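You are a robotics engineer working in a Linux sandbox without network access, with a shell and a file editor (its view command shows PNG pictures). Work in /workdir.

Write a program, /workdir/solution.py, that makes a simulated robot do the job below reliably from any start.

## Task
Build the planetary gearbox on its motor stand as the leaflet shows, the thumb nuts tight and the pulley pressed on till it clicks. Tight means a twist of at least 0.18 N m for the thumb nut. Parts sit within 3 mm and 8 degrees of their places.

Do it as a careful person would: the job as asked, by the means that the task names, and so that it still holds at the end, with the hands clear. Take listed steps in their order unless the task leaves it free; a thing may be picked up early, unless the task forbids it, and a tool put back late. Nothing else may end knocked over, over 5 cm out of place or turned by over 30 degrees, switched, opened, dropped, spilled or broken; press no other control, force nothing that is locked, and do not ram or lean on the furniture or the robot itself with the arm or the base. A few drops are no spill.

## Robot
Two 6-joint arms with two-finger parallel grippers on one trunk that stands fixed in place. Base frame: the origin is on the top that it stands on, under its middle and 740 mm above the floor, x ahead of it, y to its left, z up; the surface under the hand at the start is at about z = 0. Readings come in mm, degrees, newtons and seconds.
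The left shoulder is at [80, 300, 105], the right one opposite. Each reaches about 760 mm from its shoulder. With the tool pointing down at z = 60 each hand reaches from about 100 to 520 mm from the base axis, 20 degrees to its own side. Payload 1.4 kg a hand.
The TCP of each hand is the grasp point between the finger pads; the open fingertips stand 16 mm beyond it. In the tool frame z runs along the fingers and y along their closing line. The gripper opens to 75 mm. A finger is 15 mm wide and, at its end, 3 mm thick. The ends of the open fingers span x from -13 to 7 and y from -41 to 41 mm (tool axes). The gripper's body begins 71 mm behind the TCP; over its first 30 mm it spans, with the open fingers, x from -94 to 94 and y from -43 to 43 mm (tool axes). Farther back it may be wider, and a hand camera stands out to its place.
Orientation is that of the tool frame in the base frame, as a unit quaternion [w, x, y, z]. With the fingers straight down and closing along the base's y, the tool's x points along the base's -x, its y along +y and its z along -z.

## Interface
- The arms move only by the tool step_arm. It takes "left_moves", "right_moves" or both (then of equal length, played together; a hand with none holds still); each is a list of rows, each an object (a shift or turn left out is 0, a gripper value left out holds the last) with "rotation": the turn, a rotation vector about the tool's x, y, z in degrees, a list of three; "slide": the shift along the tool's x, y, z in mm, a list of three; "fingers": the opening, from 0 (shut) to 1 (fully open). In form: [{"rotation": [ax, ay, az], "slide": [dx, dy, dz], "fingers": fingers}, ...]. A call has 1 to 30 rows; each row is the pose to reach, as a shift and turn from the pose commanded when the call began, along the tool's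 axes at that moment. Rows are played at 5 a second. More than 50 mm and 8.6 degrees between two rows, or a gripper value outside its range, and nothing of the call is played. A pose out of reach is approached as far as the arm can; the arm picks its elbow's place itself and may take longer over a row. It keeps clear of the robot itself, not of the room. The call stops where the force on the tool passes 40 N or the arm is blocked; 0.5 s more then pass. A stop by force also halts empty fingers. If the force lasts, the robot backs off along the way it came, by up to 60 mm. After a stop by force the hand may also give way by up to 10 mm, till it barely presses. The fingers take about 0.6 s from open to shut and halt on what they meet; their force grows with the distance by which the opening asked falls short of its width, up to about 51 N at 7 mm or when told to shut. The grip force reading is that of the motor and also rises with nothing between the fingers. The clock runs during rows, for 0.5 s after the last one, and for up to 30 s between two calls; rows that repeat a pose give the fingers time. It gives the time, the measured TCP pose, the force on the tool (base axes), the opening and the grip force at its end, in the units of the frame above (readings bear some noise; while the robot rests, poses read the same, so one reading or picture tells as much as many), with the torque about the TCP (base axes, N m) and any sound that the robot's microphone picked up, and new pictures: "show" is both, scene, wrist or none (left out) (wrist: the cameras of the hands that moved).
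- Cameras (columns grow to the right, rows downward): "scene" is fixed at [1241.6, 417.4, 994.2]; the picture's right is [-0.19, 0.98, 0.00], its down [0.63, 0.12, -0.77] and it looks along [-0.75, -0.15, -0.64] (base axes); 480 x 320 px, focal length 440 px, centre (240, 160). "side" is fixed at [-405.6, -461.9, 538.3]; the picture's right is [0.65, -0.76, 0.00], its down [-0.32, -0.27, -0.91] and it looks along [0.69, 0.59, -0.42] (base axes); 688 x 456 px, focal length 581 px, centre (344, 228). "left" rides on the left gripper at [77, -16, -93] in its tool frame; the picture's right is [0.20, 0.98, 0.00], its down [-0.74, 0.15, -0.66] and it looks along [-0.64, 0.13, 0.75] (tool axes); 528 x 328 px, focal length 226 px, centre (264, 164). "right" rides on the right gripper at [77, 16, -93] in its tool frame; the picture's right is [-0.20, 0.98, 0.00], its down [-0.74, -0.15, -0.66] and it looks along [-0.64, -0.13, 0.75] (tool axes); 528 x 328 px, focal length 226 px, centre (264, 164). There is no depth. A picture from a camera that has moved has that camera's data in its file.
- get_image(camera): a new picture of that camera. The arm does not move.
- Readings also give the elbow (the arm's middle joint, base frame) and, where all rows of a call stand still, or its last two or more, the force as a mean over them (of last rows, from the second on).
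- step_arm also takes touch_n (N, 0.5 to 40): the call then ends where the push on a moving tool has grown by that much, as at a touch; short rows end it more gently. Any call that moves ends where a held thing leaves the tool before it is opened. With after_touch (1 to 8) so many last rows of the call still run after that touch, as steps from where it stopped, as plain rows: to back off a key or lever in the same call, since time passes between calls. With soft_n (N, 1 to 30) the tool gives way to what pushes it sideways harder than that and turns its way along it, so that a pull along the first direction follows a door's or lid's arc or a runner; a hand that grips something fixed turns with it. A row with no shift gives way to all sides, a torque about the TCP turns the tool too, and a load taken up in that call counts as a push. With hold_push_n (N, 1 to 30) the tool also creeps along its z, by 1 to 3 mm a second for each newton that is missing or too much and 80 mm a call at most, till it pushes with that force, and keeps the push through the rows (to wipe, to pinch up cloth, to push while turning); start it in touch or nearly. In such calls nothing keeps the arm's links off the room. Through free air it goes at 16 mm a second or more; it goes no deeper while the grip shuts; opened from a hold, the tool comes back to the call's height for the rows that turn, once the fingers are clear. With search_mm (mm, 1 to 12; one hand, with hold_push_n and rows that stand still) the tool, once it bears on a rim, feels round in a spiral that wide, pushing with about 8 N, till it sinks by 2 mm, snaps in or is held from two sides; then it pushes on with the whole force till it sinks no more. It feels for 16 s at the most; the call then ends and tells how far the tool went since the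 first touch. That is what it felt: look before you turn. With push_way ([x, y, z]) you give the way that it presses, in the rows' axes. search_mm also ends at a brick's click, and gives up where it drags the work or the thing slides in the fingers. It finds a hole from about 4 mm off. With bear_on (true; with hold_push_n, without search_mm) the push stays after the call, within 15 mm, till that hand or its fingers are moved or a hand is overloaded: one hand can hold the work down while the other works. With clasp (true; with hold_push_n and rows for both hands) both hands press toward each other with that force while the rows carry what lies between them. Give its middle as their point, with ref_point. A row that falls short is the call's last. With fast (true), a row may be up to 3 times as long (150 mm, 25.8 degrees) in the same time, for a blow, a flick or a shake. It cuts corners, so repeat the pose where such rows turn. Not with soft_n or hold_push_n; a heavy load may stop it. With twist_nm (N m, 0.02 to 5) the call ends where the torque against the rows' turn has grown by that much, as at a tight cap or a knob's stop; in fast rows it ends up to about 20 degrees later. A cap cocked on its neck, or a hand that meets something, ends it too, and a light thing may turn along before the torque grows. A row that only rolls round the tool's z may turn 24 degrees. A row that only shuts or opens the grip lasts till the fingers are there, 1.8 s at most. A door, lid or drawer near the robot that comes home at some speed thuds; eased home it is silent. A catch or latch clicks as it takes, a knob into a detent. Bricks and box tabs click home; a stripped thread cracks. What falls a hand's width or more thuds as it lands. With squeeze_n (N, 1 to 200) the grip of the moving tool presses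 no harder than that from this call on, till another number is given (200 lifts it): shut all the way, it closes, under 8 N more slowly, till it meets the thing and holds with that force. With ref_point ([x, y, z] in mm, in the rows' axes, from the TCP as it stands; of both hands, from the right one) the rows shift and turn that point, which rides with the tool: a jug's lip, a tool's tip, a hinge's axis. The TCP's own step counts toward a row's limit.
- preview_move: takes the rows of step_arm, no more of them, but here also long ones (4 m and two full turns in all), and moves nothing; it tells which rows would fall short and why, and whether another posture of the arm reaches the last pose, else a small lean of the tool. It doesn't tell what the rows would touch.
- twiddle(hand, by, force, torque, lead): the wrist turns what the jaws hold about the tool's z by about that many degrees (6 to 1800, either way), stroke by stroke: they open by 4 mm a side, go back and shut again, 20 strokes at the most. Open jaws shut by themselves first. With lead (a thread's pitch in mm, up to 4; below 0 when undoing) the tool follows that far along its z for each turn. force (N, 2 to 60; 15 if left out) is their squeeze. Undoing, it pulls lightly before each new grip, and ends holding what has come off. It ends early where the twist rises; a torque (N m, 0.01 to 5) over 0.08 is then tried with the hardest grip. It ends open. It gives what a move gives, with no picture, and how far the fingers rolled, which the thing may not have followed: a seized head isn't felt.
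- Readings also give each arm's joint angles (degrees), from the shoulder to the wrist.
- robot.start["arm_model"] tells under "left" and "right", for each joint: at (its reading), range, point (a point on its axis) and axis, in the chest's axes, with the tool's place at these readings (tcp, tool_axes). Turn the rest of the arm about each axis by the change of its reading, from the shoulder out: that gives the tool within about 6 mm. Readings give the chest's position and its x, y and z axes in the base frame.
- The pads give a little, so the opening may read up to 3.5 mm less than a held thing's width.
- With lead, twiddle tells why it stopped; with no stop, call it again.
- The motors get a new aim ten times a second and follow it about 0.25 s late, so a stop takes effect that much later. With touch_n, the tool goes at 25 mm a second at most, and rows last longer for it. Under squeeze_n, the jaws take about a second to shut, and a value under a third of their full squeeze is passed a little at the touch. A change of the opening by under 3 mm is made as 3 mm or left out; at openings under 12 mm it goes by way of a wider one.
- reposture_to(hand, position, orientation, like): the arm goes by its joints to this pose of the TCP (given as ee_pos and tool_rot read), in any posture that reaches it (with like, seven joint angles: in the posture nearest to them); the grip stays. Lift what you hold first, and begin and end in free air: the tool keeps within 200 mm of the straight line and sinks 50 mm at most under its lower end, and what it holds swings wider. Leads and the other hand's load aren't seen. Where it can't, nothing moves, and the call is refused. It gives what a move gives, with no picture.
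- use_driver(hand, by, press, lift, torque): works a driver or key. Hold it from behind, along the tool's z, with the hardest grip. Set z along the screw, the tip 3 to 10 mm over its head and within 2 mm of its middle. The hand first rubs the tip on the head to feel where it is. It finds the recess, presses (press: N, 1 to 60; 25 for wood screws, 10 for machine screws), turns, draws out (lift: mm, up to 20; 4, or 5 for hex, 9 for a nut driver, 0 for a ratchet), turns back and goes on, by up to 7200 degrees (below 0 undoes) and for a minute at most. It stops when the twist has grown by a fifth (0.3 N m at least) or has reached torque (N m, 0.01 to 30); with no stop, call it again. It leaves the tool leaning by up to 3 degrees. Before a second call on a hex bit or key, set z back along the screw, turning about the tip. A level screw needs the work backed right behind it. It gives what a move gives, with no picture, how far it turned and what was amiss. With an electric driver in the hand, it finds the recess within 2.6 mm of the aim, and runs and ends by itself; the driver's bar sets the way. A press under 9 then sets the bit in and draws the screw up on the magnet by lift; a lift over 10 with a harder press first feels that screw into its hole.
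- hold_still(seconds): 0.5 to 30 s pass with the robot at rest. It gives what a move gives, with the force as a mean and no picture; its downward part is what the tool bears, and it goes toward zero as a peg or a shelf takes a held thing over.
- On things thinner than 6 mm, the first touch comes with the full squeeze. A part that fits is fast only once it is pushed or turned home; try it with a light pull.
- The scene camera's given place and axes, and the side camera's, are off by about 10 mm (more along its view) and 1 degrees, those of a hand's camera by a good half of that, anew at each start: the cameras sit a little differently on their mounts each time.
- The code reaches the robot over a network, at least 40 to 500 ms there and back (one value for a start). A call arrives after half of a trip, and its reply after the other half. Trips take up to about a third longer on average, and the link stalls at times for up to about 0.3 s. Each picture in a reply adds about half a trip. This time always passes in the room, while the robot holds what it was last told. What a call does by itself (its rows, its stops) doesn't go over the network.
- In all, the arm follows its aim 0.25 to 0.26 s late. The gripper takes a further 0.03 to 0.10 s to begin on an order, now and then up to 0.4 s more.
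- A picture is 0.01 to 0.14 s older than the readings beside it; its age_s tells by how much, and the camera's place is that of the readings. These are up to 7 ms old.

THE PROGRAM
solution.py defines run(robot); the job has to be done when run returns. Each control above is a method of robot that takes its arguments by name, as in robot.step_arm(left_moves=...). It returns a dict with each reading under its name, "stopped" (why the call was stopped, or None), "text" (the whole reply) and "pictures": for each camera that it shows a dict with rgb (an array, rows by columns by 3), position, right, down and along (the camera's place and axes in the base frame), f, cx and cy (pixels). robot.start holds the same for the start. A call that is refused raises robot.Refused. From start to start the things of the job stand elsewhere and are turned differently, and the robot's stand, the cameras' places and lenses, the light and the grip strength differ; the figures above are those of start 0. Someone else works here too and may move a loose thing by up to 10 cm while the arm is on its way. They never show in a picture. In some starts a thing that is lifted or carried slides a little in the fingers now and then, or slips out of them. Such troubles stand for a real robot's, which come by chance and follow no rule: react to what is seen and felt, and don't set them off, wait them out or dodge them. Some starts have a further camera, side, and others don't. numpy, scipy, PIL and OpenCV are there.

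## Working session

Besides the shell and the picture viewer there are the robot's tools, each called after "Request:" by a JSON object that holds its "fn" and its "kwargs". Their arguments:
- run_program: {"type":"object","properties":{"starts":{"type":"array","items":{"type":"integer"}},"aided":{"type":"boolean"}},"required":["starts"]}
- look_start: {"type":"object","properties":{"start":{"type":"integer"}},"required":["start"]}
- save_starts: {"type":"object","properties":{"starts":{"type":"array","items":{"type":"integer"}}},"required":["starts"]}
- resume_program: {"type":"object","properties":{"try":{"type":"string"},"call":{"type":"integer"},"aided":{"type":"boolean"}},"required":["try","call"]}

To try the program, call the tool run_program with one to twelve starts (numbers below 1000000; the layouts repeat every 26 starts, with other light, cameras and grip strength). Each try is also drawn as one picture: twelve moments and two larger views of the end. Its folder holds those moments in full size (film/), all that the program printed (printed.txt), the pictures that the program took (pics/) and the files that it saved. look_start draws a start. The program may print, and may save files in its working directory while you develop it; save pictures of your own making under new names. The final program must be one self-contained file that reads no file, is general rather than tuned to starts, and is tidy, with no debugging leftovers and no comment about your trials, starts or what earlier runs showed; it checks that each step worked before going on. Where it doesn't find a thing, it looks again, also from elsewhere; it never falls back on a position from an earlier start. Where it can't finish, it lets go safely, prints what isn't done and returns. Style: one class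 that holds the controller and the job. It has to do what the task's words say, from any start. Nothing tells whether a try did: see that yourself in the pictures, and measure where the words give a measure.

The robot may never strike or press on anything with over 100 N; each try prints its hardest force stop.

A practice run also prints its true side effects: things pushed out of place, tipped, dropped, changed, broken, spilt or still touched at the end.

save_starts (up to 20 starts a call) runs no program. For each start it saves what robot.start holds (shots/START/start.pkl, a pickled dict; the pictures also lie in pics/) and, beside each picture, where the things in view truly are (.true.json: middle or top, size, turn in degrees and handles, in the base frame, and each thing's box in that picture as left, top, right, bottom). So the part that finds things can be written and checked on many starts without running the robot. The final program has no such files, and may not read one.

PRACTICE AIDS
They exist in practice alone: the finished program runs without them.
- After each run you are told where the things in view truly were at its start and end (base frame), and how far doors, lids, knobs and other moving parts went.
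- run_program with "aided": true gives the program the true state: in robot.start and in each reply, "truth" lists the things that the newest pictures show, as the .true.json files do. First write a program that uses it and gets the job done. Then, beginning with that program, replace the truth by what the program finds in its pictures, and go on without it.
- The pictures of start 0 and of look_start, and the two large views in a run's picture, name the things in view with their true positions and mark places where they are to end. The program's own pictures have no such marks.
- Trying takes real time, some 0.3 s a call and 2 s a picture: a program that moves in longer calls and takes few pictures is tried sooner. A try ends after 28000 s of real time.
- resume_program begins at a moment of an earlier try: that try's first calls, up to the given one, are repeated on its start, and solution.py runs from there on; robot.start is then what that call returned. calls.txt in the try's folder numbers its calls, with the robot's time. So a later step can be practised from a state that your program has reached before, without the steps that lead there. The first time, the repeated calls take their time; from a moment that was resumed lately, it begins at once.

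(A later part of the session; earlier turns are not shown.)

```bash
cd /workdir && cat src/f_see.py src/g_move.py
```

```text
    # -- seeing

    def picture(self, arm):
        view = make_view(self.robot.get_image(camera=arm.side)['pictures'][arm.side])
        view.read, view.q = arm.read, arm.q
        return view

    def look(self, arm, view=None):
        """Measures all parts that the hand's camera shows and finds new ones; gives those measured."""
        view = view or self.picture(arm)
        view.arm, view.fits = arm, {}
        mask_hand(view, arm.mount, arm.width)
        spheres = self.fixed_spheres(arm)
        centres = apply(inv(self.where(arm) @ arm.mount), spheres[:, :3])
        mask = np.zeros(view.free.shape, np.uint8)
        for centre, radius in zip(centres, spheres[:, 3]):
            if centre[2] > 2 * radius:
                pixel, size = project(view, centre), view.focal * radius * length(centre) ** 0.5 / centre[2] ** 1.5
                cv2.circle(mask, tuple(int(c) for c in pixel), int(size), 1, -1)
        view.free &= mask == 0
        view.labels, arm.mat_colour = colour_labels(view, arm.mat_colour)
        camera = self.where(arm) @ arm.mount
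        order = sorted(self.parts, key=lambda p: (p is not arm.load,
                                                  length(gap(camera, self.where(p))[:3]) / p.shape.radius))
        seen = [part for part in order if self.track(view, part)]
        seen += self.discover(view, seen)
        for pair in itertools.combinations(self.loose(), 2):
            first, second = sorted(pair, key=lambda part: (part is self.stand, part.sharpest))
            if first in self.parts and length(gap(first.T, second.T)[:2]) < min(first.shape.radius, second.shape.radius):
                self.forget(first)
        self.chart(view)
        return [part for part in seen if part in self.parts]

    def blockers(self, view, part, T):
        """The parts that may hide some of this one, with their poses in the camera's frame."""
        def cone(shape, pose_):
            middle = apply(pose_, np.array([[0, 0, shape.height / 2]]))[0]
            return unit(middle), np.hypot(shape.radius, shape.height / 2) / length(middle)

        back = inv(self.where(view.arm) @ view.arm.mount)
        way, size = cone(part.shape, T)
        others = [(other.shape, back @ self.where(other)) for other in self.parts if other is not part]
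        return [(shape, B) for shape, B in others if length(cone(shape, B)[0] - way) < size + cone(shape, B)[1]
                and length(B[:3, 3]) < length(T[:3, 3]) + shape.radius + part.shape.radius + 60]

    def match(self, view, part):
        """Fits a part's model near where it is expected; None where too little of it is in sight."""
        shape = part.shape
        T, J = self.relation(view.arm, part)
        scale = view.focal / length(T[:3, 3])
        if scale < 0.22 or in_sight(view, apply(T, shape.skin))[0].mean() < 0.2:
            return None
        blockers = self.blockers(view, part, T)
        doubt = J @ self.covariance @ J.T + part.slack + np.diag(spread(0.15, 0.15, 0.15, 0.15, 0.15, 0.15))
        turns = [0.]
        if shape.period and not part.turn_known:
            turns = np.arange(0, shape.period, max(7.5, 5 / scale))
            doubt[5] = doubt[:, 5] = 0
            doubt[5, 5] = np.radians(6) ** 2
        every = max(1, round(1 / scale))
        G = np.c_[np.eye(2), -T[:2, 3] / T[2, 3]] @ T[:3, :3] * view.focal / T[2, 3]
        scatter = G @ doubt[:3, :3] @ G.T + np.eye(2)
        reach = int(np.clip(3.5 * np.linalg.eigvalsh(scatter)[1] ** 0.5, 4, 45))
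        shifts = np.stack(np.meshgrid(*[np.arange(-reach, reach + 1)] * 2), -1)
        unlikely = 0.008 * (shifts @ inv(scatter) * shifts).sum(-1)

        def edges(A):
            i = contour(shape, A, every)
            i = i[unhidden(view, A, shape.points[i], [(shape, A)] + blockers)]
            return shape.points[i], shape.ways[i], shape.weights[i] * min(1, 0.6 * scale * every)

        trials = []
        for turn in turns:
            points, ways, weights = edges(T @ place(yaw=turn))
            if len(points) >= 20:
                pixels, normals = edge_pixels(view, T @ place(yaw=turn), points, ways)
                scores = shift_scores(view, pixels, normals, weights, reach) - unlikely
                trials.append((scores.max(), turn, shifts.reshape(-1, 2)[scores.argmax()]))
        fits = []
        for _, turn, shift in sorted(trials, key=lambda trial: -trial[0])[:3]:
            R, back = place(yaw=turn), adjoint(place(yaw=-turn))
            fit = Record(T=T @ pose(doubt[:, :3] @ G.T @ inv(scatter) @ shift) @ R)
            for widths in (2.5 * min(1, scale + 0.3), 1.5), (1.1, 0.8):
                model = edges(fit.T)
                if len(model[0]) < 20:
                    break
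                fit = fit_edges(view, fit.T, *model, T @ R, inv(back @ doubt @ back.T), widths)
            else:
                skin = shape.skin[unhidden(view, fit.T, shape.skin, blockers)]
                labels = view.labels[in_sight(view, apply(fit.T, skin))[1]]
                fit.exposed = len(skin) / len(shape.skin)
                fitting = labels != MAT if part.parent else np.isin(labels, [PLAIN] + KINDRED[shape.colour])
                fit.coloured, fit.pure = np.array([fitting.sum(), (labels == shape.colour).sum()]) / max(len(skin), 1)
                fit.turn, fit.scale, fit.points = turn, scale, model[0]
                fit.good = fit.score > 0.4 and fit.coloured > 0.55 and fit.surprise < 45
                fits.append(fit)
        best = max(fits, key=lambda f: f.score - 0.002 * f.surprise, default=None)
        return best if best and best.exposed > 0.15 else None

    def accept(self, view, part, fit):
        """Takes a fit into the filter, allowing for the errors that all its edges share."""
        shape, ray = part.shape, unit(inv(fit.T)[:3, 3])
        blur = (0.15 + 0.12 / fit.scale) / fit.scale
        shared = np.diag([blur] * 3 + [blur / shape.radius] * 3) ** 2
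        shared[:3, :3] += np.outer(ray, ray) * (0.8 * blur * length(fit.T[:3, 3]) / shape.radius) ** 2
        if shape.period and not part.turn_known:
            self.anchor(part, part.parent, fit.turn)
            self.loosen(part, 0, 0, 0, 0, 0, 10)
            needed = 1.0 if shape.radius < 20 else 0.5
            part.turn_known = fit.scale > needed and fit.exposed > 0.6
        soften = inv(np.eye(6) + fit.info @ shared)
        info, force = soften @ fit.info, soften @ fit.force
        T, J = self.relation(view.arm, part)
        pull = force + info @ gap(T, fit.T)

        def evidence(share):
            doubt = J @ self.covariance @ J.T + share * part.slack
            widened = np.eye(6) + info @ doubt
            return pull @ doubt @ inv(widened) @ pull - np.log(np.linalg.det(widened)) - 6 * (share > 0)

        fit.shifted = max((0, 0.03, 0.2, 1, 5), key=evidence)
        self.covariance[part.span, part.span] += fit.shifted * part.slack
        self.absorb(view.arm, part, fit.T, info, force)
        part.sharpest, part.misses = max(part.sharpest, fit.scale * fit.exposed), 0
        part.scale = fit.scale

    def track(self, view, part):
        """Measures a known part; a loose one that is plainly not where it was is forgotten."""
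        if part.parent in self.arms and part.parent is not view.arm:
            return False
        fit = view.fits[part.slot] = self.match(view, part)
        if fit and fit.good:
            self.accept(view, part, fit)
            return True
        if fit and fit.exposed > 0.6 and fit.scale > 0.5 * min(part.sharpest, 1):
            part.misses += 1
            if part.parent is None and part is not self.stand and (fit.scale > 0.8 or part.misses > 1):
                self.forget(part)
        return False

    def blobs(self, view, seen):
        """The patches on the mat that no measured part explains, nearest first."""
        back = inv(self.where(view.arm) @ view.arm.mount)
        known = outline_mask(view, [apply(back @ self.where(part), part.shape.hull) for part in seen], 2)
        usable, found = view.free & ~known, []
        for mask in [view.labels != MAT] + [view.labels == colour for colour in (RED, ORANGE, YELLOW, BLUE)]:
            mask = np.uint8(mask & usable)
            for outline in cv2.findContours(mask, cv2.RETR_CCOMP, cv2.CHAIN_APPROX_SIMPLE)[0]:
                hull = cv2.convexHull(outline)
                area = cv2.contourArea(hull)
                if not 20 < area < 60000 or cv2.contourArea(outline, True) > 0:
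                    continue
                inside = cv2.fillConvexPoly(np.zeros_like(mask), hull, 1)
                around = (cv2.dilate(inside, np.ones((9, 9), np.uint8)) > cv2.dilate(inside, np.ones((5, 5), np.uint8)))
                if (around & usable & (view.labels == MAT)).sum() < 0.5 * around.sum():
                    continue
                shares = np.bincount(view.labels[(inside & mask) > 0], minlength=6) * (0, 0.6, 1, 1, 1, 1)
                moments = cv2.moments(hull)
                middle = np.array([moments['m10'], moments['m01']]) / area
                found.append(Record(colour=shares.argmax(), middle=middle, hull=hull[:, 0], inside=inside > 0))
        return sorted(found, key=lambda blob: blob.middle[1])

    def discover(self, view, seen):
        """Tries every kind of fitting colour and size on each unexplained patch."""
        new = []
        for blob in self.blobs(view, seen):
            camera = self.where(view.arm) @ view.arm.mount
            rays = unit(np.c_[np.vstack([blob.middle, blob.hull]) - view.centre, [view.focal] * (len(blob.hull) + 1)])
            rays = rays @ camera[:3, :3].T
            if rays[0, 2] > -0.15 or len(self.nodes) >= SLOTS:
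                continue
            angle = np.ptp(rays @ unit(np.cross(rays[0], (0, 0, 1))))
            trials = []
            for kind, shape in self.shapes.items():
                distance = (min(shape.height / 2, 30) - camera[2, 3]) / rays[0, 2]
                size = angle * distance / shape.radius / 2
                spot = place(*(camera[:3, 3] + rays[0] * distance)[:2])
                taken = any(length(gap(self.where(p), spot)[:2]) < p.shape.radius for p in seen + new)
                if blob.colour in KINDRED[shape.colour] and 0.6 < size < 1.35 and not taken:
                    doubt = 2 + 0.02 * distance + 0.15 * shape.radius
                    part = self.trial_part(view, kind, spot, doubt)
                    fit = self.match(view, part)
                    self.forget(part)
                    if fit and fit.good and fit.exposed > 0.6:
                        outline = outline_mask(view, [apply(fit.T, shape.hull[shape.hull[:, 2] <= DECK])]) & view.free
                        overlap = (outline & blob.inside).sum() / (outline | blob.inside).sum()
                        if overlap > 0.55:
                            trials.append((fit.score + overlap + 0.3 * fit.pure, kind, spot, fit))
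            if trials:
                new += self.admit(view, *max(trials, key=lambda trial: trial[0])[1:], seen + new)
        return new

    def trial_part(self, view, kind, spot, doubt):
        """A part on the mat about where the camera's ray meets it, however unsure the camera's pose is."""
        part = self.add_part(kind, spot)
        T = self.relation(view.arm, part)[0]
        ray = unit(inv(T)[:3, 3])
        info = np.zeros((6, 6))
        info[:3, :3] = (np.eye(3) - np.outer(ray, ray)) / doubt ** 2
        self.absorb(view.arm, part, T, info)
        return part

    def admit(self, view, kind, spot, fit, seen):
        """Enters a newly found part in place of any unconfirmed one that it overlaps."""
        if kind == 'stand' and self.stand:
            if self.stand in seen or fit.scale < 0.5:
                return []
            part = self.stand
            fit.turn = wrap(yaw_of(spot) + fit.turn - yaw_of(part.T), 120)
            fit = self.refind_stand(view, spot, fit.turn)
            if not fit:
                return []
        else:
            part = self.add_part(kind, spot)
        self.accept(view, part, fit)
        for other in self.loose():
            if other is not part and other not in seen and other is not self.stand and \
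                    length(gap(other.T, part.T)[:2]) < max(other.shape.radius, part.shape.radius) + 8:
                if other.sharpest > 1.5 * fit.scale and not other.misses and kind != 'stand':
                    self.forget(part)
                    return []
                self.forget(other)
        if kind == 'stand':
            self.stand = part
        return [part]

    def refind_stand(self, view, spot, turn):
        """Fits the stand, with all that is on it, at a spot that it has been moved to."""
        before, covariance = self.stand.T, self.covariance.copy()
        self.stand.T = place(*spot[:2, 3], yaw=yaw_of(before) + turn)
        self.reset(self.stand, spread(15, 15, 0.05, 0.05, 0.05, 8))
        fit = self.match(view, self.stand)
        if fit and fit.good:
            return fit
        self.stand.T, self.covariance = before, covariance
        return None

    def chart(self, view):
        """Notes where the picture shows the mat; the hands keep over it, away from walls and the leaflet."""
        back = inv(self.where(view.arm) @ view.arm.mount)
        cells = apply(back, GRID.reshape(-1, 3)).reshape(GRID.shape)
        shown, pixels = in_sight(view, cells)
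        hulls = [apply(back @ self.where(part), part.shape.hull) for part in self.parts]
        shown &= ~outline_mask(view, [h for h in hulls if h[:, 2].min() > 10], 2)[pixels]
        scale = view.focal / length(cells) * shown
        better = (scale > 0.2) & (scale > 0.8 * self.sharpness)
        self.mat[better] = (view.labels[pixels] == MAT)[better]
        self.sharpness, self.searched = np.maximum(self.sharpness, scale), np.maximum(self.searched, scale)
        clear = self.mat | (length(GRID) < 90)
        for spot, radius in [(arm.foot, 130) for arm in self.arms] + [(p.T, p.shape.radius + 15) for p in self.loose()]:
            clear |= length(GRID - spot[:3, 3]) < radius
        clear = cv2.morphologyEx(np.uint8(clear), cv2.MORPH_CLOSE, cv2.getStructuringElement(cv2.MORPH_ELLIPSE, (13, 13)))
        outside, inside = (cv2.distanceTransform(mask, cv2.DIST_L2, 5) for mask in (1 - clear, clear))
        self.off_mat = CELL * (outside - inside)

    # -- the arms' commands

    @staticmethod
    def read_pose(reply, side):
        w, x, y, z = reply[side + '_tool_rot']
        return pose(np.r_[reply[side + '_ee_pos'], Rotation.from_quat([x, y, z, w]).as_rotvec()])

    def set_reading(self, arm, read, near):
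        """Takes a new reading; the farther the arm has moved, the less its last small error tells."""
        before = self.tool(arm, arm.q)
        arm.read, arm.q = read, solve_joints(arm, read, near, arm.low - 12, arm.high + 5, rounds=4)[0]
        moved = gap(before, self.tool(arm, arm.q))
        kept = np.exp(-(length(moved[:3]) + 0.3) / 120 - length(moved[3:]) / 0.6)
        self.covariance[arm.span] *= kept
        self.covariance[:, arm.span] *= kept
        self.loosen(arm, *np.sqrt(1 - kept ** 2) * np.array([0.6, 0.6, 0.5, 0.22, 0.22, 0.22]))
        arm.T = pose(kept * gap(np.eye(4), arm.T))

    def note(self, reply):
        self.reply = reply
        for arm in self.arms:
            self.set_reading(arm, self.read_pose(reply, arm.side), np.array(reply[arm.side + '_joint angles'])[JOINTS])
            arm.width = reply[arm.side + '_width']

    def aimed(self, arm):
        """The joint angles that the arm was last told."""
        return solve_joints(arm, arm.command, arm.q, arm.low - 12, arm.high + 5, rounds=8)[0]

    def play(self, arm, path, opening=None, **options):
        """Plays joint angles, one to a row, with one opening or one for each; tells whether they all ran."""
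        poses = chain(arm, np.clip(path, arm.low + 0.4, arm.high - 0.4))[:, 5] @ arm.home
        poses, sources = within_row_limits(arm.command, poses, 3 if options.get('fast') else 1)
        self.active = arm
        for first in range(0, len(poses), 30):
            rows = [dict(slide=step[:3].tolist(), rotation=np.degrees(step[3:]).tolist())
                    for step in gap(arm.command, poses[first:first + 30])]
            if opening is not None:
                shares = np.clip(np.broadcast_to(opening, len(path)) / FULL_OPENING, 0, 1)
                rows = [dict(row, fingers=float(shares[i])) for row, i in zip(rows, sources[first:])]
            self.note(self.robot.step_arm(**{arm.side + '_moves': rows}, **options))
            self.heard += str(self.reply.get('heard') or '')
            arm.command = poses[first:first + 30][-1]
            if self.reply['stopped'] or any('out of reach' in key for key in self.reply):
                arm.command = arm.read
                return False
        return True

    def fingers(self, arm, opening, **options):
        self.play(arm, self.aimed(arm)[None], opening, **options)

    def jiggle(self, arm, q):
        """Joint swings as large as the joints' friction, so directed that the fingertips stay put."""
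        J = joint_twists(arm, self.links(arm, q), apply(self.tool(arm, q), TIP[None])[0])
        swings = np.array(list(itertools.product((1, -1), repeat=6))) * FRICTION
        return swings[length(swings @ J.T * (1, 1, 0.5, 50, 50, 30)).argmin()]

    def glide(self, arm, goal, speed=3., calm=12, shake=2.4, free=True, opening=None, strict=True):
        """Goes straight to a tool pose, at speed mm a row, jiggling the joints so that friction doesn't hold them.

        The jiggle fades over calm rows. In free air, what is left of the error is the command's own.
        """
        start = self.aimed(arm)
        T = self.tool(arm, start)
        step = gap(T, goal)
        count = int(np.clip(np.ceil(max(length(step[:3]), 120 * length(step[3:])) / speed), 1, 30 - calm))
        goals = T @ pose(np.linspace(0, 1, count + 1)[1:, None] * step)
        path, miss = self.joints(arm, goals, start)
        if miss.max() > 2 and strict:
            raise RuntimeError('a short straight move is out of reach')
        if miss.max() > 2:
            path = self.joints(arm, goals, start, firmness=20.)[0]
        path = np.vstack([path, np.repeat(path[-1:], calm, 0)])
        swing = np.r_[0.5, np.ones(count - 1), np.linspace(1, 0.3, calm - 1), 0] * (-1) ** np.arange(len(path))
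        if not self.play(arm, path + shake * swing[:, None] * self.jiggle(arm, start), opening):
            raise RuntimeError('the arm was stopped: %s' % self.reply['stopped'])
        if free and calm >= 8:
            left = gap(arm.command, arm.read)
            arm.command = arm.command @ pose(left * (0.4 if length(left[:3]) < 1.5 else min(0.8, 5 / length(left[:3]))))

    def pushing(self, arm, force):
        """What to add to the joints' commands for the fingertips to push straight down with this force."""
        J = joint_twists(arm, self.links(arm, arm.q), apply(self.where(arm), PINCH[None])[0])
        return np.degrees(-force * J[2] / STIFFNESS)

    def raise_by(self, arm, height, speed=4.):
        self.glide(arm, place(z=height) @ self.where(arm), speed, calm=1, strict=False)

    # -- room to move

    def arm_spheres(self, arm, q):
        """Spheres round the upper arm (4), the forearm (4), the wrist (2), the gripper and the camera."""
        links, p = self.links(arm, q), arm.pivots
        parts = [(1, np.linspace(p[1], p[2], 5)[1:]), (2, np.linspace(p[2], p[3], 5)[1:]), (3, p[4:5]), (4, p[5:])]
        hand = np.vstack([GRIPPER, [*arm.mount[:3, 3], 21]])
        centres = [apply(links[..., link, :, :], points) for link, points in parts]
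        centres.append(apply(self.tool(arm, q), hand[:, :3]))
        return np.concatenate(centres, -2), np.r_[[42] * 10, hand[:, 3]]

    def other(self, arm):
        return self.arms[arm is self.arms[0]]

    def fixed_spheres(self, arm, berth=0., alone=False):
        """What of the robot stands still while this arm moves, with a berth round it; alone, as if it had made way."""
        other = self.other(arm)
        own, far = (np.array([[*a.foot[:2, 3], z, r] for z, r in ((20, 42), (50, 42), (100, 52))]) for a in (arm, other))
        if alone:
            rest = np.array([[*other.foot[:2, 3], z, 70] for z in range(150, 400, 50)])
        else:
            tips = finger_spheres(round(other.width))[::6]
            rest = np.vstack([np.column_stack(self.arm_spheres(other, other.q)),
                              np.c_[apply(self.where(other), tips[:, :3]), tips[:, 3] + 5]])
        return np.vstack([own, MAST + (0, 0, 0, berth / 3), np.vstack([far, rest]) + (0, 0, 0, berth)])

    def room(self, arm, qs, opening, skip=None, alone=False):
        """For each posture, the arm's clearance (up to 25 mm) and how far it stands out over the mat's edge."""
        centres, radii = self.arm_spheres(arm, qs)
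        hand = finger_spheres(round(opening))
        if arm.load and arm.load is not skip:
            held = apply(arm.load.T, arm.load.shape.sparse)
            hand = np.vstack([hand, np.c_[held, np.full(len(held), 0.5)]])
        upper = centres[:, :4]
        centres = np.concatenate([centres[:, 5:], apply(self.tool(arm, qs), hand[:, :3])], 1)
        radii = np.r_[radii[5:], hand[:, 3]]
        clear = np.minimum(((centres[..., 2] - radii) * np.where(radii < 5, 2, 1)).min(1), 25)
        overhang = np.maximum((self.off_mat[cell_of(centres)] + radii).max(1), 0)
        fixed = self.fixed_spheres(arm, 24, alone)
        some = np.r_[:len(GRIPPER) + 6, len(GRIPPER) + 6:len(radii):5]
        apart = length(centres[:, some, None] - fixed[:, :3]) - fixed[:, 3] - radii[some, None]
        clear = np.minimum(clear, apart.min((1, 2)))
        apart = length(centres[:, some[5:], None] - upper[:, None]) - 32 - radii[some[5:], None]
        clear = np.minimum(clear, apart.min((1, 2)))
        for part in self.parts:
            if part is not skip and part.parent not in self.arms:
                local, shape = apply(inv(self.where(part)), centres), part.shape
                near = length(local - np.clip(local, shape.low, shape.high)) - radii < clear[:, None]
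                row, column = np.nonzero(near)
                distances = shape.tree.query(local[near], distance_upper_bound=70)[0] - radii[column]
                np.minimum.at(clear, row, distances)
        return clear, overhang

    def first_guess(self, arm, goals):
        wrist = apply(goals, np.array([[-44., 0, -200]]))[..., 0, :2] - arm.foot[:2, 3]
        heading = np.degrees(np.arctan2(wrist[..., 1], wrist[..., 0]))
        roll = wrap(np.degrees(np.arctan2(-goals[..., 0, 1], goals[..., 1, 1])) - heading, 360)
        q = np.zeros(heading.shape + (6,)) + (0, 20, 85, 65, 90, 0)
        q[..., 0], q[..., 5] = heading * np.sign(arm.axes[0, 2]), roll * np.sign(arm.axes[5, 2])
        return q

    def rate(self, arm, goals, lifts, opening, skip=None, least=0.3):
        """How awkward it is to go down to each tool pose from the lifts above it, and the joint angles on top."""
        costs, q = np.zeros(len(goals)), self.first_guess(arm, goals)
        stretch = length(goals[:, :2, 3] - arm.foot[:2, 3]) / 450
        costs[stretch > 1.7] = np.inf
        for lift in lifts:
            i = np.nonzero(np.isfinite(costs))[0]
            if len(i):
                q[i], miss = self.joints(arm, place(z=lift) @ goals[i], q[i], margin=2.5)
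                costs[i[miss > 0.5]] = np.inf
                i = i[miss <= 0.5]
            if len(i):
                clear, overhang = self.room(arm, q[i], opening, skip, alone=True)
                to_limit = np.minimum(q[i] - arm.low, arm.high - q[i])
                cost = (np.maximum(1 - to_limit / (10, 10, 25, 8, 25, 20), 0) ** 2).sum(1) * 3
                cost += np.maximum(7 - clear, 0) ** 2 / 4 + (overhang / 25) ** 2 + ((q[i, 4] - 90) / 40) ** 2
                costs[i] = np.where(clear < least, np.inf, np.maximum(costs[i], cost))
        return costs + stretch ** 4, q

    def drawn_in(self, arm, heading):
        return np.array([heading, -25., 112., 82., 90., 0.])

    def way_points(self, arm, q):
        """Postures above this one, some drawn in towards the arm's foot."""
        T = self.tool(arm, q)
        inward = unit(arm.foot[:2, 3] - T[:2, 3])
        shifts = np.array([[*inward * back, up] for back, up in
                           ((0, 20), (0, 45), (0, 80), (0, 120), (0, 165), (70, 50), (70, 150), (160, 100), (-50, 60))])
        above = self.joints(arm, place(*shifts.T) @ T, q, margin=3, firmness=25., rounds=12)[0]
        return np.vstack([above, self.drawn_in(arm, q[0]), (q[0], 0, 75, 72, 90, 0)])

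    def steps_between(self, arm, a, b, shift, turn):
        """Joint angles from a (left out) to b, at most so many mm and degrees apart."""
        poses = chain(arm, np.linspace(a, b, 9))[:, 5] @ arm.home
        steps = gap(poses[:-1], poses[1:])
        count = 8 * max(length(steps[:, :3]).max() / shift, np.degrees(length(steps[:, 3:])).max() / turn)
        return np.linspace(a, b, int(np.ceil(max(count, np.abs(a - b).max() / turn / 1.5, 1))) + 1)[1:]

    def route(self, arm, start, goal, opening):
        """The corners of a short way in joint space that keeps clear of everything."""
        points = np.vstack([start, goal, self.way_points(arm, start), self.way_points(arm, goal)])
        tips = apply(self.tool(arm, points), TIP[None])[:, 0]
        costs = length(tips[:, None] - tips) / 3 + length(points[:, None] - points) + 10
        tight = self.room(arm, points[:2], opening)[0]
        checked = np.zeros(costs.shape, bool)
        for _ in range(150):
            before = dijkstra(costs, indices=0, return_predecessors=True)[1]
            if before[1] < 0:
                break
            corners = [1]
            while corners[0]:
                corners.insert(0, before[corners[0]])
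            legs = [(a, b) for a, b in zip(corners, corners[1:]) if not checked[a, b]]
            if not legs:
                return points[corners]
            for a, b in legs:
                qs = self.steps_between(arm, points[a], points[b], 10, 4)
                clear, overhang = self.room(arm, qs, opening)
                from_ends = length(apply(self.tool(arm, qs), TIP[None]) - tips[:2])
                wanted = np.minimum((tight + 0.15 * from_ends).min(1) - 1, 16)
                lack = np.maximum(wanted - clear, 0)
                extra = 15 * lack.max() + 2 * lack.sum() + overhang.max() + 0.05 * overhang.sum()
                blocked = (clear < min(tight.min() - 1, 2)).any()
                costs[a, b] = costs[b, a] = 0 if blocked else costs[a, b] + extra
                checked[a, b] = checked[b, a] = True
        raise RuntimeError('no clear way was found for the %s arm' % arm.side)

    def travel(self, arm, goal, opening=None):
        """Goes to joint angles by a clear way, easing round its corners."""
        if opening is not None and abs(opening - arm.width) > 3:
            corners = self.route(arm, self.aimed(arm), goal, max(opening, arm.width))
        else:
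            corners = self.route(arm, self.aimed(arm), goal, arm.width)
        path = []
        for a, b in zip(corners, corners[1:]):
            leg = self.steps_between(arm, a, b, 40, 7.8)
            path += [(2 * a + leg[0]) / 3, *(leg[:-1] + (leg[0] - a) / 3), (2 * b + np.vstack([a, leg])[-2]) / 3, b]
        if not self.play(arm, np.array(path + [goal]), opening):
            raise RuntimeError('the arm was stopped: %s' % self.reply['stopped'])

    def go(self, arm, goal, near=None, opening=None, **options):
        """Goes to a tool pose and settles there."""
        step = gap(self.where(arm), goal)
        if length(step[:3]) > 25 or length(step[3:]) > 0.15:
            q, miss = self.joints(arm, goal, self.first_guess(arm, goal) if near is None else near)
            if miss > 2:
                raise RuntimeError('a place is out of reach')
            self.make_way(arm, q)
            self.travel(arm, q, opening)
        self.glide(arm, goal, opening=opening, **options)

    def make_way(self, arm, goal):
        """Draws the other arm in and turns it away, unless it is well clear of this one's goal."""
        other = self.other(arm)
        qs = np.array([other.q] + [self.drawn_in(other, heading) for heading in np.arange(-135, 136, 15)])
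        centres, radii = self.arm_spheres(other, qs)
        needed, sizes = self.arm_spheres(arm, np.linspace(arm.q, goal, 5))
        apart = (length(centres[:, None, :, None] - needed[:, None]) - radii[:, None] - sizes).min((1, 2, 3))
        clear, overhang = self.room(other, qs, other.width)
        costs = overhang + 10 * np.maximum(20 - clear, 0) + np.maximum(110 - apart, 0) + 0.1 * np.abs(qs - other.q).max(1)
        costs[0] += 50 * (np.abs(other.q - self.drawn_in(other, other.q[0])).max() > 8) - 10
        if costs.argmin():
            self.travel(other, qs[costs.argmin()])
```

```bash
cd /workdir && cat src/h_find.py src/i_hand.py
```

```text
    # -- finding the parts

    def wake(self):
        """Lifts both hands, finds how each camera sits on its hand and takes a first look."""
        for arm in self.arms:
            first = make_view(self.robot.start['pictures'][arm.side])
            shots, q, first.read, first.q = [(first, arm.width)], arm.q, arm.read, arm.q
            lifted = self.joints(arm, place(x=-10, z=50) @ self.where(arm), q, margin=3, firmness=25.)[0]
            for goal, opening in (lifted, 42), (self.drawn_in(arm, q[0]), 14):
                self.play(arm, np.vstack([self.steps_between(arm, self.aimed(arm), goal, 20, 5), [goal] * 4]), opening)
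                shots.append((self.picture(arm), arm.width))
            arm.mount = find_mount(shots, arm.told)
            arm.shots = shots
        for arm in self.arms:
            for view, arm.width in arm.shots:
                self.set_reading(arm, view.read, view.q)
                self.look(arm, view)
            arm.sight = view
            del arm.shots

    def lookouts(self, arm):
        """Postures from which the camera overlooks the mat, near the arm's foot and farther out."""
        postures = [self.drawn_in(arm, 0)[1:4], (5, 88, 76), (32, 60, 62), (55, 35, 52)]
        return np.array([[heading, *posture, 90, 0] for heading in np.arange(-140, 141, 20) for posture in postures], float)

    def look_elsewhere(self, wanted_scale, near=None):
        """Looks from where most of the mat shows more sharply than so far; False where nothing is left."""
        cells, searched = GRID[::3, ::3].reshape(-1, 3), self.searched[::3, ::3].ravel()
        reach = np.min([length(cells - arm.foot[:3, 3]) for arm in self.arms], 0)
        worth = np.where(self.sharpness > 0.2, self.off_mat < 0, 0.3)[::3, ::3].ravel() * np.clip((800 - reach) / 200, 0, 1)
        if near is not None:
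            worth = worth * (1 + 8 * np.exp(-(length(cells - near) / 150) ** 2))
        options = []
        for arm in self.arms:
            qs = self.lookouts(arm)
            qs = qs[[(arm.side, *q) not in self.spent for q in qs]]
            clear, overhang = self.room(arm, np.vstack([qs, arm.q]), 14)
            qs = qs[(clear[:-1] > 15) & (overhang[:-1] < max(15, overhang[-1] - 15))]
            seen = apply(inv(self.tool(arm, qs) @ arm.mount), cells)
            scale = np.minimum(arm.sight.focal / length(seen), wanted_scale) * in_sight(arm.sight, seen)[0]
            gains = (np.maximum(scale ** 3 - searched ** 3, 0) * worth).sum(1) / wanted_scale ** 3
            options += [(gain / (1 + np.abs(q - arm.q).max() / 150), arm, q) for gain, q in zip(gains, qs)]
        gain, arm, q = max(options, key=lambda option: option[0], default=(0, None, None))
        if gain < 3:
            return False
        self.spent.add((arm.side, *q))
        self.make_way(arm, q)
        self.travel(arm, q, 14)
        self.look(arm)
        return True

    def survey(self):
        for _ in range(24):
            complete = all(len(self.loose(kind)) >= shape.count for kind, shape in self.shapes.items())
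            if (complete and len(self.spent) >= 6) or not self.look_elsewhere(0.6):
                break
        if not self.stand:
            raise RuntimeError('the motor stand was not found')
        self.built = [self.stand]

    # -- taking a part

    def weigh_seat(self, seat):
        """Notes for each arm and grip how much more awkward than the best it is to seat the part held so or alike."""
        costs = {}
        for arm, hold in itertools.product(self.arms, self.holds[seat.kind]):
            goals = self.where(seat.parent) @ seat.T @ hold.T
            least = np.full(len(goals), np.inf)
            np.minimum.at(least, hold.alike, self.rate(arm, goals, seat.lifts, hold.width + 3)[0])
            costs[arm.side, hold.width] = least[hold.alike] + (hold.tilt / 12) ** 2 + hold.cost
        best = min(costs, key=lambda key: costs[key].min())
        if not np.isfinite(costs[best].min()):
            raise RuntimeError('the seat of the %s is out of reach' % seat.kind)
        seat.costs = {key: cost - costs[best].min() for key, cost in costs.items()}
        seat.builder = self.arms[best[0] == 'right']

    def plan_grip(self, part, seat, arms, at=None):
        """The best arm and grip for a part; direct tells whether it can be seated without being set down."""
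        plans = []
        for arm, hold in itertools.product(arms, self.holds[part.kind]):
            goals = (self.where(part) if at is None else at) @ hold.T
            costs, qs = self.rate(arm, goals, (0, hold.depth + 20), hold.opening, part)
            onward = seat.costs[arm.side, hold.width]
            costs += np.minimum(onward, seat.detour) + hold.cost + (hold.tilt / 30) ** 2
            costs += np.abs(qs - arm.q).max(1) / 100
            for failed in seat.failed_grips:
                costs += 6 * np.exp(-length(gap(failed, goals) / (30, 30, 10, 0.5, 0.5, 0.5)) ** 2)
            i = costs.argmin()
            plans.append(Record(cost=costs[i], arm=arm, part=part, hold=hold, T=hold.T[i], q=qs[i],
                                direct=onward[i] <= seat.detour))
        return min(plans, key=lambda plan: plan.cost)

    def find(self, kind):
        """The loose parts of a kind, looking round for them where none is known."""
        for scale in 0.6, 0.6, 0.8:
            while not self.loose(kind) and self.look_elsewhere(scale):
                pass
            if self.loose(kind):
                return self.loose(kind)
            self.searched[:], self.spent = 0, set()
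        raise RuntimeError('no %s was found' % kind)

    def approach(self, plan, seat):
        """Brings the open hand just over the part, looking on the way; gives the plan as it then stands."""
        arm, part = plan.arm, plan.part
        for _ in range(4):
            before = self.where(part)
            self.go(arm, place(z=plan.hold.depth + 20) @ before @ plan.T, plan.q, plan.hold.opening, calm=2, speed=5)
            if part not in self.look(arm):
                raise RuntimeError('the %s is not where it was seen' % part.kind)
            moved = gap(before, self.where(part))
            if length(moved[:3]) < 8 and length(moved[3:]) < 0.1:
                break
            plan = self.plan_grip(part, seat, [arm])
            if not np.isfinite(plan.cost):
                raise RuntimeError('the %s cannot be gripped' % part.kind)
        for calm in 8, 12, 16, 20:
            self.go(arm, place(z=plan.hold.depth + 5) @ self.where(part) @ plan.T, plan.q, plan.hold.opening, calm=calm)
            if part not in self.look(arm):
                raise RuntimeError('the %s is not where it was seen' % part.kind)
            miss = gap(place(z=plan.hold.depth + 5) @ self.where(part) @ plan.T, self.where(arm))
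            if calm > 8: self.trace('settle', miss)
            if length(miss[:3] * (1, 1, 0.6)) < 2 + calm / 8 and length(miss[3:]) < 0.05:
                return plan
        raise RuntimeError('the hand does not settle over the %s' % part.kind)

    def grasp(self, plan):
        """Goes down round the part, shuts the fingers, measures how the part lies in them and lifts it."""
        arm, part = plan.arm, plan.part
        goal = self.where(part) @ plan.T
        for allowed in 1.5, 2, 2.5:
            self.glide(arm, goal, calm=10)
            if allowed > 1.5: self.trace('down', gap(goal, self.where(arm)))
            if self.where(arm)[2, 3] - goal[2, 3] < allowed:
                break
        else:
            raise RuntimeError('the fingers did not get down round the %s' % part.kind)
        self.fingers(arm, 0)
        if not -4.5 < arm.width - plan.hold.width < 2:
            raise RuntimeError('the fingers did not take the %s as planned' % part.kind)
        self.loosen(part, 1, 1, 0.1, 0.3, 0.3, 3)
        self.look(arm)
        self.anchor(part, arm)
        arm.load, arm.grip_width = part, arm.width
        slides = adjoint(inv(part.T) @ place(*PINCH))
        part.slack = slides @ np.diag(spread(2, 0.3, 2, 1, 4, 1)) @ slides.T
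        self.raise_by(arm, plan.hold.depth + 18, speed=5)

    def watch(self, arm):
        """Measures the held part and what lies beyond it."""
        part = arm.load
        if arm.width < arm.grip_width - 5:
            raise RuntimeError('the %s slipped out of the fingers' % part.kind)
        seen = self.look(arm)
        if part not in seen:
            raise RuntimeError('the %s is not seen in the fingers' % part.kind)
        return seen

    def let_go(self, arm, parent):
        """Eases off, opens the fingers and draws them up clear of the part."""
        part = arm.load
        depth = part.shape.height - (inv(part.T) @ place(*TIP))[2, 3]
        self.play(arm, np.array([arm.q] * 2))
        opening = next((arm.width + more for more in (14, 11, 8)
                        if self.room(arm, arm.q[None], arm.width + more, part)[0] > 1.5), arm.width + 5.5)
        self.anchor(part, parent)
        arm.load, part.slack = None, IN_SEAT if parent else ON_MAT
        self.fingers(arm, opening)
        self.raise_by(arm, depth + 14, speed=3)

    def free_spots(self, part):
        """Places on the mat with room round them for the part and the fingers."""
        cells = GRID[::3, ::3].reshape(-1, 3)
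        room = -self.off_mat[cell_of(cells)] - part.shape.radius
        for other in self.loose():
            room = np.minimum(room, length(cells - other.T[:3, 3]) - other.shape.radius - part.shape.radius)
        for spot, radius in [(arm.foot[:3, 3], 130) for arm in self.arms] + [(np.zeros(3), 80)]:
            room = np.minimum(room, length(cells - spot) - radius - part.shape.radius)
        usable = (room > 12) & self.mat[cell_of(cells)] & (self.sharpness[cell_of(cells)] > 0.4)
        return cells[usable], room[usable]

    def set_aside(self, arm, seat):
        """Puts the held part down where it can be taken anew with a better grip, or by the other arm."""
        part, builder = arm.load, seat.builder
        spots, room = self.free_spots(part)
        costs = sum(((length(spots - a.foot[:3, 3]) - 280) / 100) ** 2 for a in (arm, builder, builder))
        costs += (np.maximum(45 - room, 0) / 10) ** 2
        options = []
        for i in costs.argsort()[:60]:
            places = place(*spots[i], np.arange(0, 360, 15))
            rates, qs = self.rate(arm, places @ inv(part.T), (0, 30), arm.width + 10, part)
            if np.isfinite(rates.min()):
                at = places[rates.argmin()]
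                again = self.plan_grip(part, seat, [builder], at)
                options.append((rates.min() + again.cost + 5 * (not again.direct), at, qs[rates.argmin()]))
            if len(options) > 5:
                break
        if not options:
            raise RuntimeError('there is no room to put the %s down' % part.kind)
        _, at, q = min(options, key=lambda option: option[0])
        self.go(arm, place(z=30) @ at @ inv(part.T), q, calm=6)
        self.watch(arm)
        self.glide(arm, place(z=-2) @ at @ inv(part.T), calm=8, free=False)
        self.let_go(arm, None)
        self.lay_flat(part)
        self.look(arm)

    def lay_flat(self, part):
        part.T = place(*part.T[:2, 3], yaw=yaw_of(part.T))
        self.reset(part, spread(8, 8, 0.05, 0.05, 0.05, 4))

    def fetch(self, seat):
        """Takes a part for the seat into a hand that can seat it; gives that arm."""
        self.weigh_seat(seat)
        while True:
            parts = [seat.part] if seat.part in self.parts else self.find(seat.kind)
            plan = min((self.plan_grip(part, seat, self.arms) for part in parts), key=lambda p: p.cost)
            if not np.isfinite(plan.cost):
                raise RuntimeError('the %s is out of reach' % seat.kind)
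            seat.failed_grips.append(self.where(plan.part) @ plan.T)
            plan = self.approach(plan, seat)
            self.grasp(plan)
            seat.failed_grips.pop()
            seat.part = plan.part
            if plan.direct:
                return plan.arm
            self.set_aside(plan.arm, seat)
            seat.detour *= 2
            if seat.detour > 200:
                raise RuntimeError('no grip lets the %s be seated' % seat.kind)

    # -- seating a part

    def misfit(self, part, seat):
        """How far a part is from its seat, in the seat's axes."""
        return gap(self.where(seat.parent) @ seat.T, self.where(part))

    def over(self, arm, seat, lift):
        """The tool pose that holds the part so high over its seat."""
        return self.where(seat.parent) @ seat.T @ place(z=lift) @ inv(arm.load.T)

    def bring(self, arm, seat):
        """Carries the held part over its seat, turned in the handiest of the ways that fit."""
        part = arm.load
        turned = seat.T @ place(yaw=np.arange(0, 360, part.shape.period or 15))
        costs, qs = self.rate(arm, self.where(seat.parent) @ turned @ inv(part.T), seat.lifts,
                              arm.width + 3, part, least=-3)
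        best = (costs + np.abs(qs - arm.q).max(1) / 200).argmin()
        if not np.isfinite(costs[best]):
            raise RuntimeError('the %s cannot be seated as it is held' % part.kind)
        seat.T = turned[best]
        self.go(arm, self.over(arm, seat, seat.entry + HOVER), qs[best], calm=3)
        self.watch(arm)

    def line_up(self, arm, seat):
        for attempt in range(5):
            self.glide(arm, self.over(arm, seat, seat.entry + 3), calm=14)
            self.watch(arm)
            miss = self.misfit(arm.load, seat)
            self.trace('line up', miss)
            if length(miss[:2]) < 0.35 + 0.1 * attempt and length(miss[3:]) < 0.015 + 0.005 * attempt:
                return

    def wriggle(self, arm, seat, lift, radius, twist):
        """Presses lightly towards a height while the part circles and turns to and fro; gives its height then."""
        phase = np.linspace(0, 1, 30)
        size = np.minimum(phase * 1.4, 5 * (1 - phase))
        x, y = polar(radius * size, 360 * 3.3 * phase + self.random.uniform(0, 360)).T
        turns = twist * np.minimum(1, 3 * size) * np.sin(2 * np.pi * 2 * phase)
        goals = self.where(seat.parent) @ seat.T @ place(x, y, lift, turns) @ inv(arm.load.T)
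        path = self.joints(arm, goals, arm.q)[0]
        swing = 1.8 * np.minimum(1, 5 * (1 - phase)) * (-1) ** np.arange(30)
        self.play(arm, path + swing[:, None] * self.jiggle(arm, arm.q))
        return self.misfit(arm.load, seat)[2]

    def sink(self, arm, seat):
        """Lowers the lined-up part in short stages, working it past what it catches on."""
        height, lowest = self.misfit(arm.load, seat)[2], seat.release - 3
        self.loosen(self.stand, 0.3, 0.3, 0, 0, 0, 0.3)
        while True:
            lift = max(min(height - 8, seat.entry - 5), lowest)
            allowed = max(lift + 2.5, seat.release + 1.2)
            self.glide(arm, self.over(arm, seat, lift), speed=1.5, calm=6, free=False)
            height = self.misfit(arm.load, seat)[2]
            self.trace('sink %.1f' % lift, self.misfit(arm.load, seat))
            for radius, twist in (1.2, 3), (2.2, 6):
                if height > allowed:
                    height = self.wriggle(arm, seat, lift, radius, twist * min(1, 20 / arm.load.shape.radius))
                    self.trace('wriggle', self.misfit(arm.load, seat))
            if height > allowed or lift == lowest:
                return

    def press(self, arm, goal):
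        """Pushes ever harder straight down towards a tool pose, and eases off; tells whether something clicked."""
        self.heard, clicked = '', False
        q = self.joints(arm, goal, arm.q)[0]
        self.play(arm, np.linspace(self.aimed(arm), q, int(length(gap(arm.command, goal)[:3]) / 4) + 2)[1:])
        for forces in (5, 10, 15, 19), (23, 27), (31, 34), (37, 37), (40, 40):
            ran = self.play(arm, q + np.outer(forces, self.pushing(arm, 1)))
            self.trace('press %s %s' % (self.reply[arm.side + '_ft_force'], arm.read[:3, 3].round(1)))
            clicked = 'click' in self.heard or 'snap' in self.heard
            if clicked or not ran or self.reply[arm.side + '_ft_force'][2] > 35:
                break
        self.play(arm, np.array([(self.aimed(arm) + arm.q) / 2, arm.q]))
        return clicked

    def insert(self, arm, seat):
        """Puts the held part into its seat and lets go of it."""
        part = arm.load
        self.bring(arm, seat)
        for _ in range(3):
            self.line_up(arm, seat)
            self.sink(arm, seat)
            if seat.kind == 'pulley' and self.misfit(part, seat)[2] < seat.release + 1.5:
                seat.clicked = self.press(arm, self.over(arm, seat, 0))
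            self.watch(arm)
            self.trace('seen', self.misfit(part, seat))
            if self.misfit(part, seat)[2] < seat.release + 1.5 or seat.clicked:
                break
        else:
            raise RuntimeError('the %s does not go into its seat' % part.kind)
        seat.placed = True
        self.let_go(arm, seat.parent)
        if seat.kind == 'bearing':
            part.T = seat.T @ place(z=12)
            self.reset(part, spread(0.4, 0.4, 5, 0.7, 0.7, 0.01))
        self.loosen(part, 0.3, 0.3, 0.7, 0.7, 0.7, 2)
        self.look(arm)
        self.trace('free', self.misfit(part, seat))

    def push_home(self, seat):
        """Presses a part on the output shaft down with a fingertip on either side of the shaft."""
        part, opening = seat.part, 22.
        self.anchor(part, seat.parent, yaw_of(seat.T) - yaw_of(part.T))
        grips = np.array([place(z=part.shape.height, yaw=turn) @ leant(tilt) @ place(-np.clip(tilt, -5, 5), 0, -TIP[2])
                          for turn in range(0, 360, 15) for tilt in TILTS])
        options = []
        for arm in self.arms:
            costs, qs = self.rate(arm, self.where(part) @ grips, (2, 20), opening, part)
            costs += (tilt_of(grips @ DOWN) / 12) ** 2 + np.abs(qs - arm.q).max(1) / 100
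            options.append((costs.min(), arm, grips[costs.argmin()], qs[costs.argmin()]))
        cost, arm, grip, q = min(options, key=lambda option: option[0])
        if not np.isfinite(cost):
            raise RuntimeError('the %s cannot be pressed home' % part.kind)
        for lift in 20, 4:
            self.go(arm, place(z=lift) @ self.where(part) @ grip, q, opening)
            self.look(arm)
        seat.clicked = self.press(arm, self.where(seat.parent) @ seat.T @ grip)
        height = gap(self.where(seat.parent) @ seat.T @ grip, self.where(arm))[2]
        self.raise_by(arm, 26)
        part.T = seat.T @ place(z=max(-height, 0))
        self.reset(part, spread(0.4, 0.4, 2, 0.7, 0.7, 0.01))
        self.look(arm)
        self.trace('pushed', self.misfit(part, seat))
```

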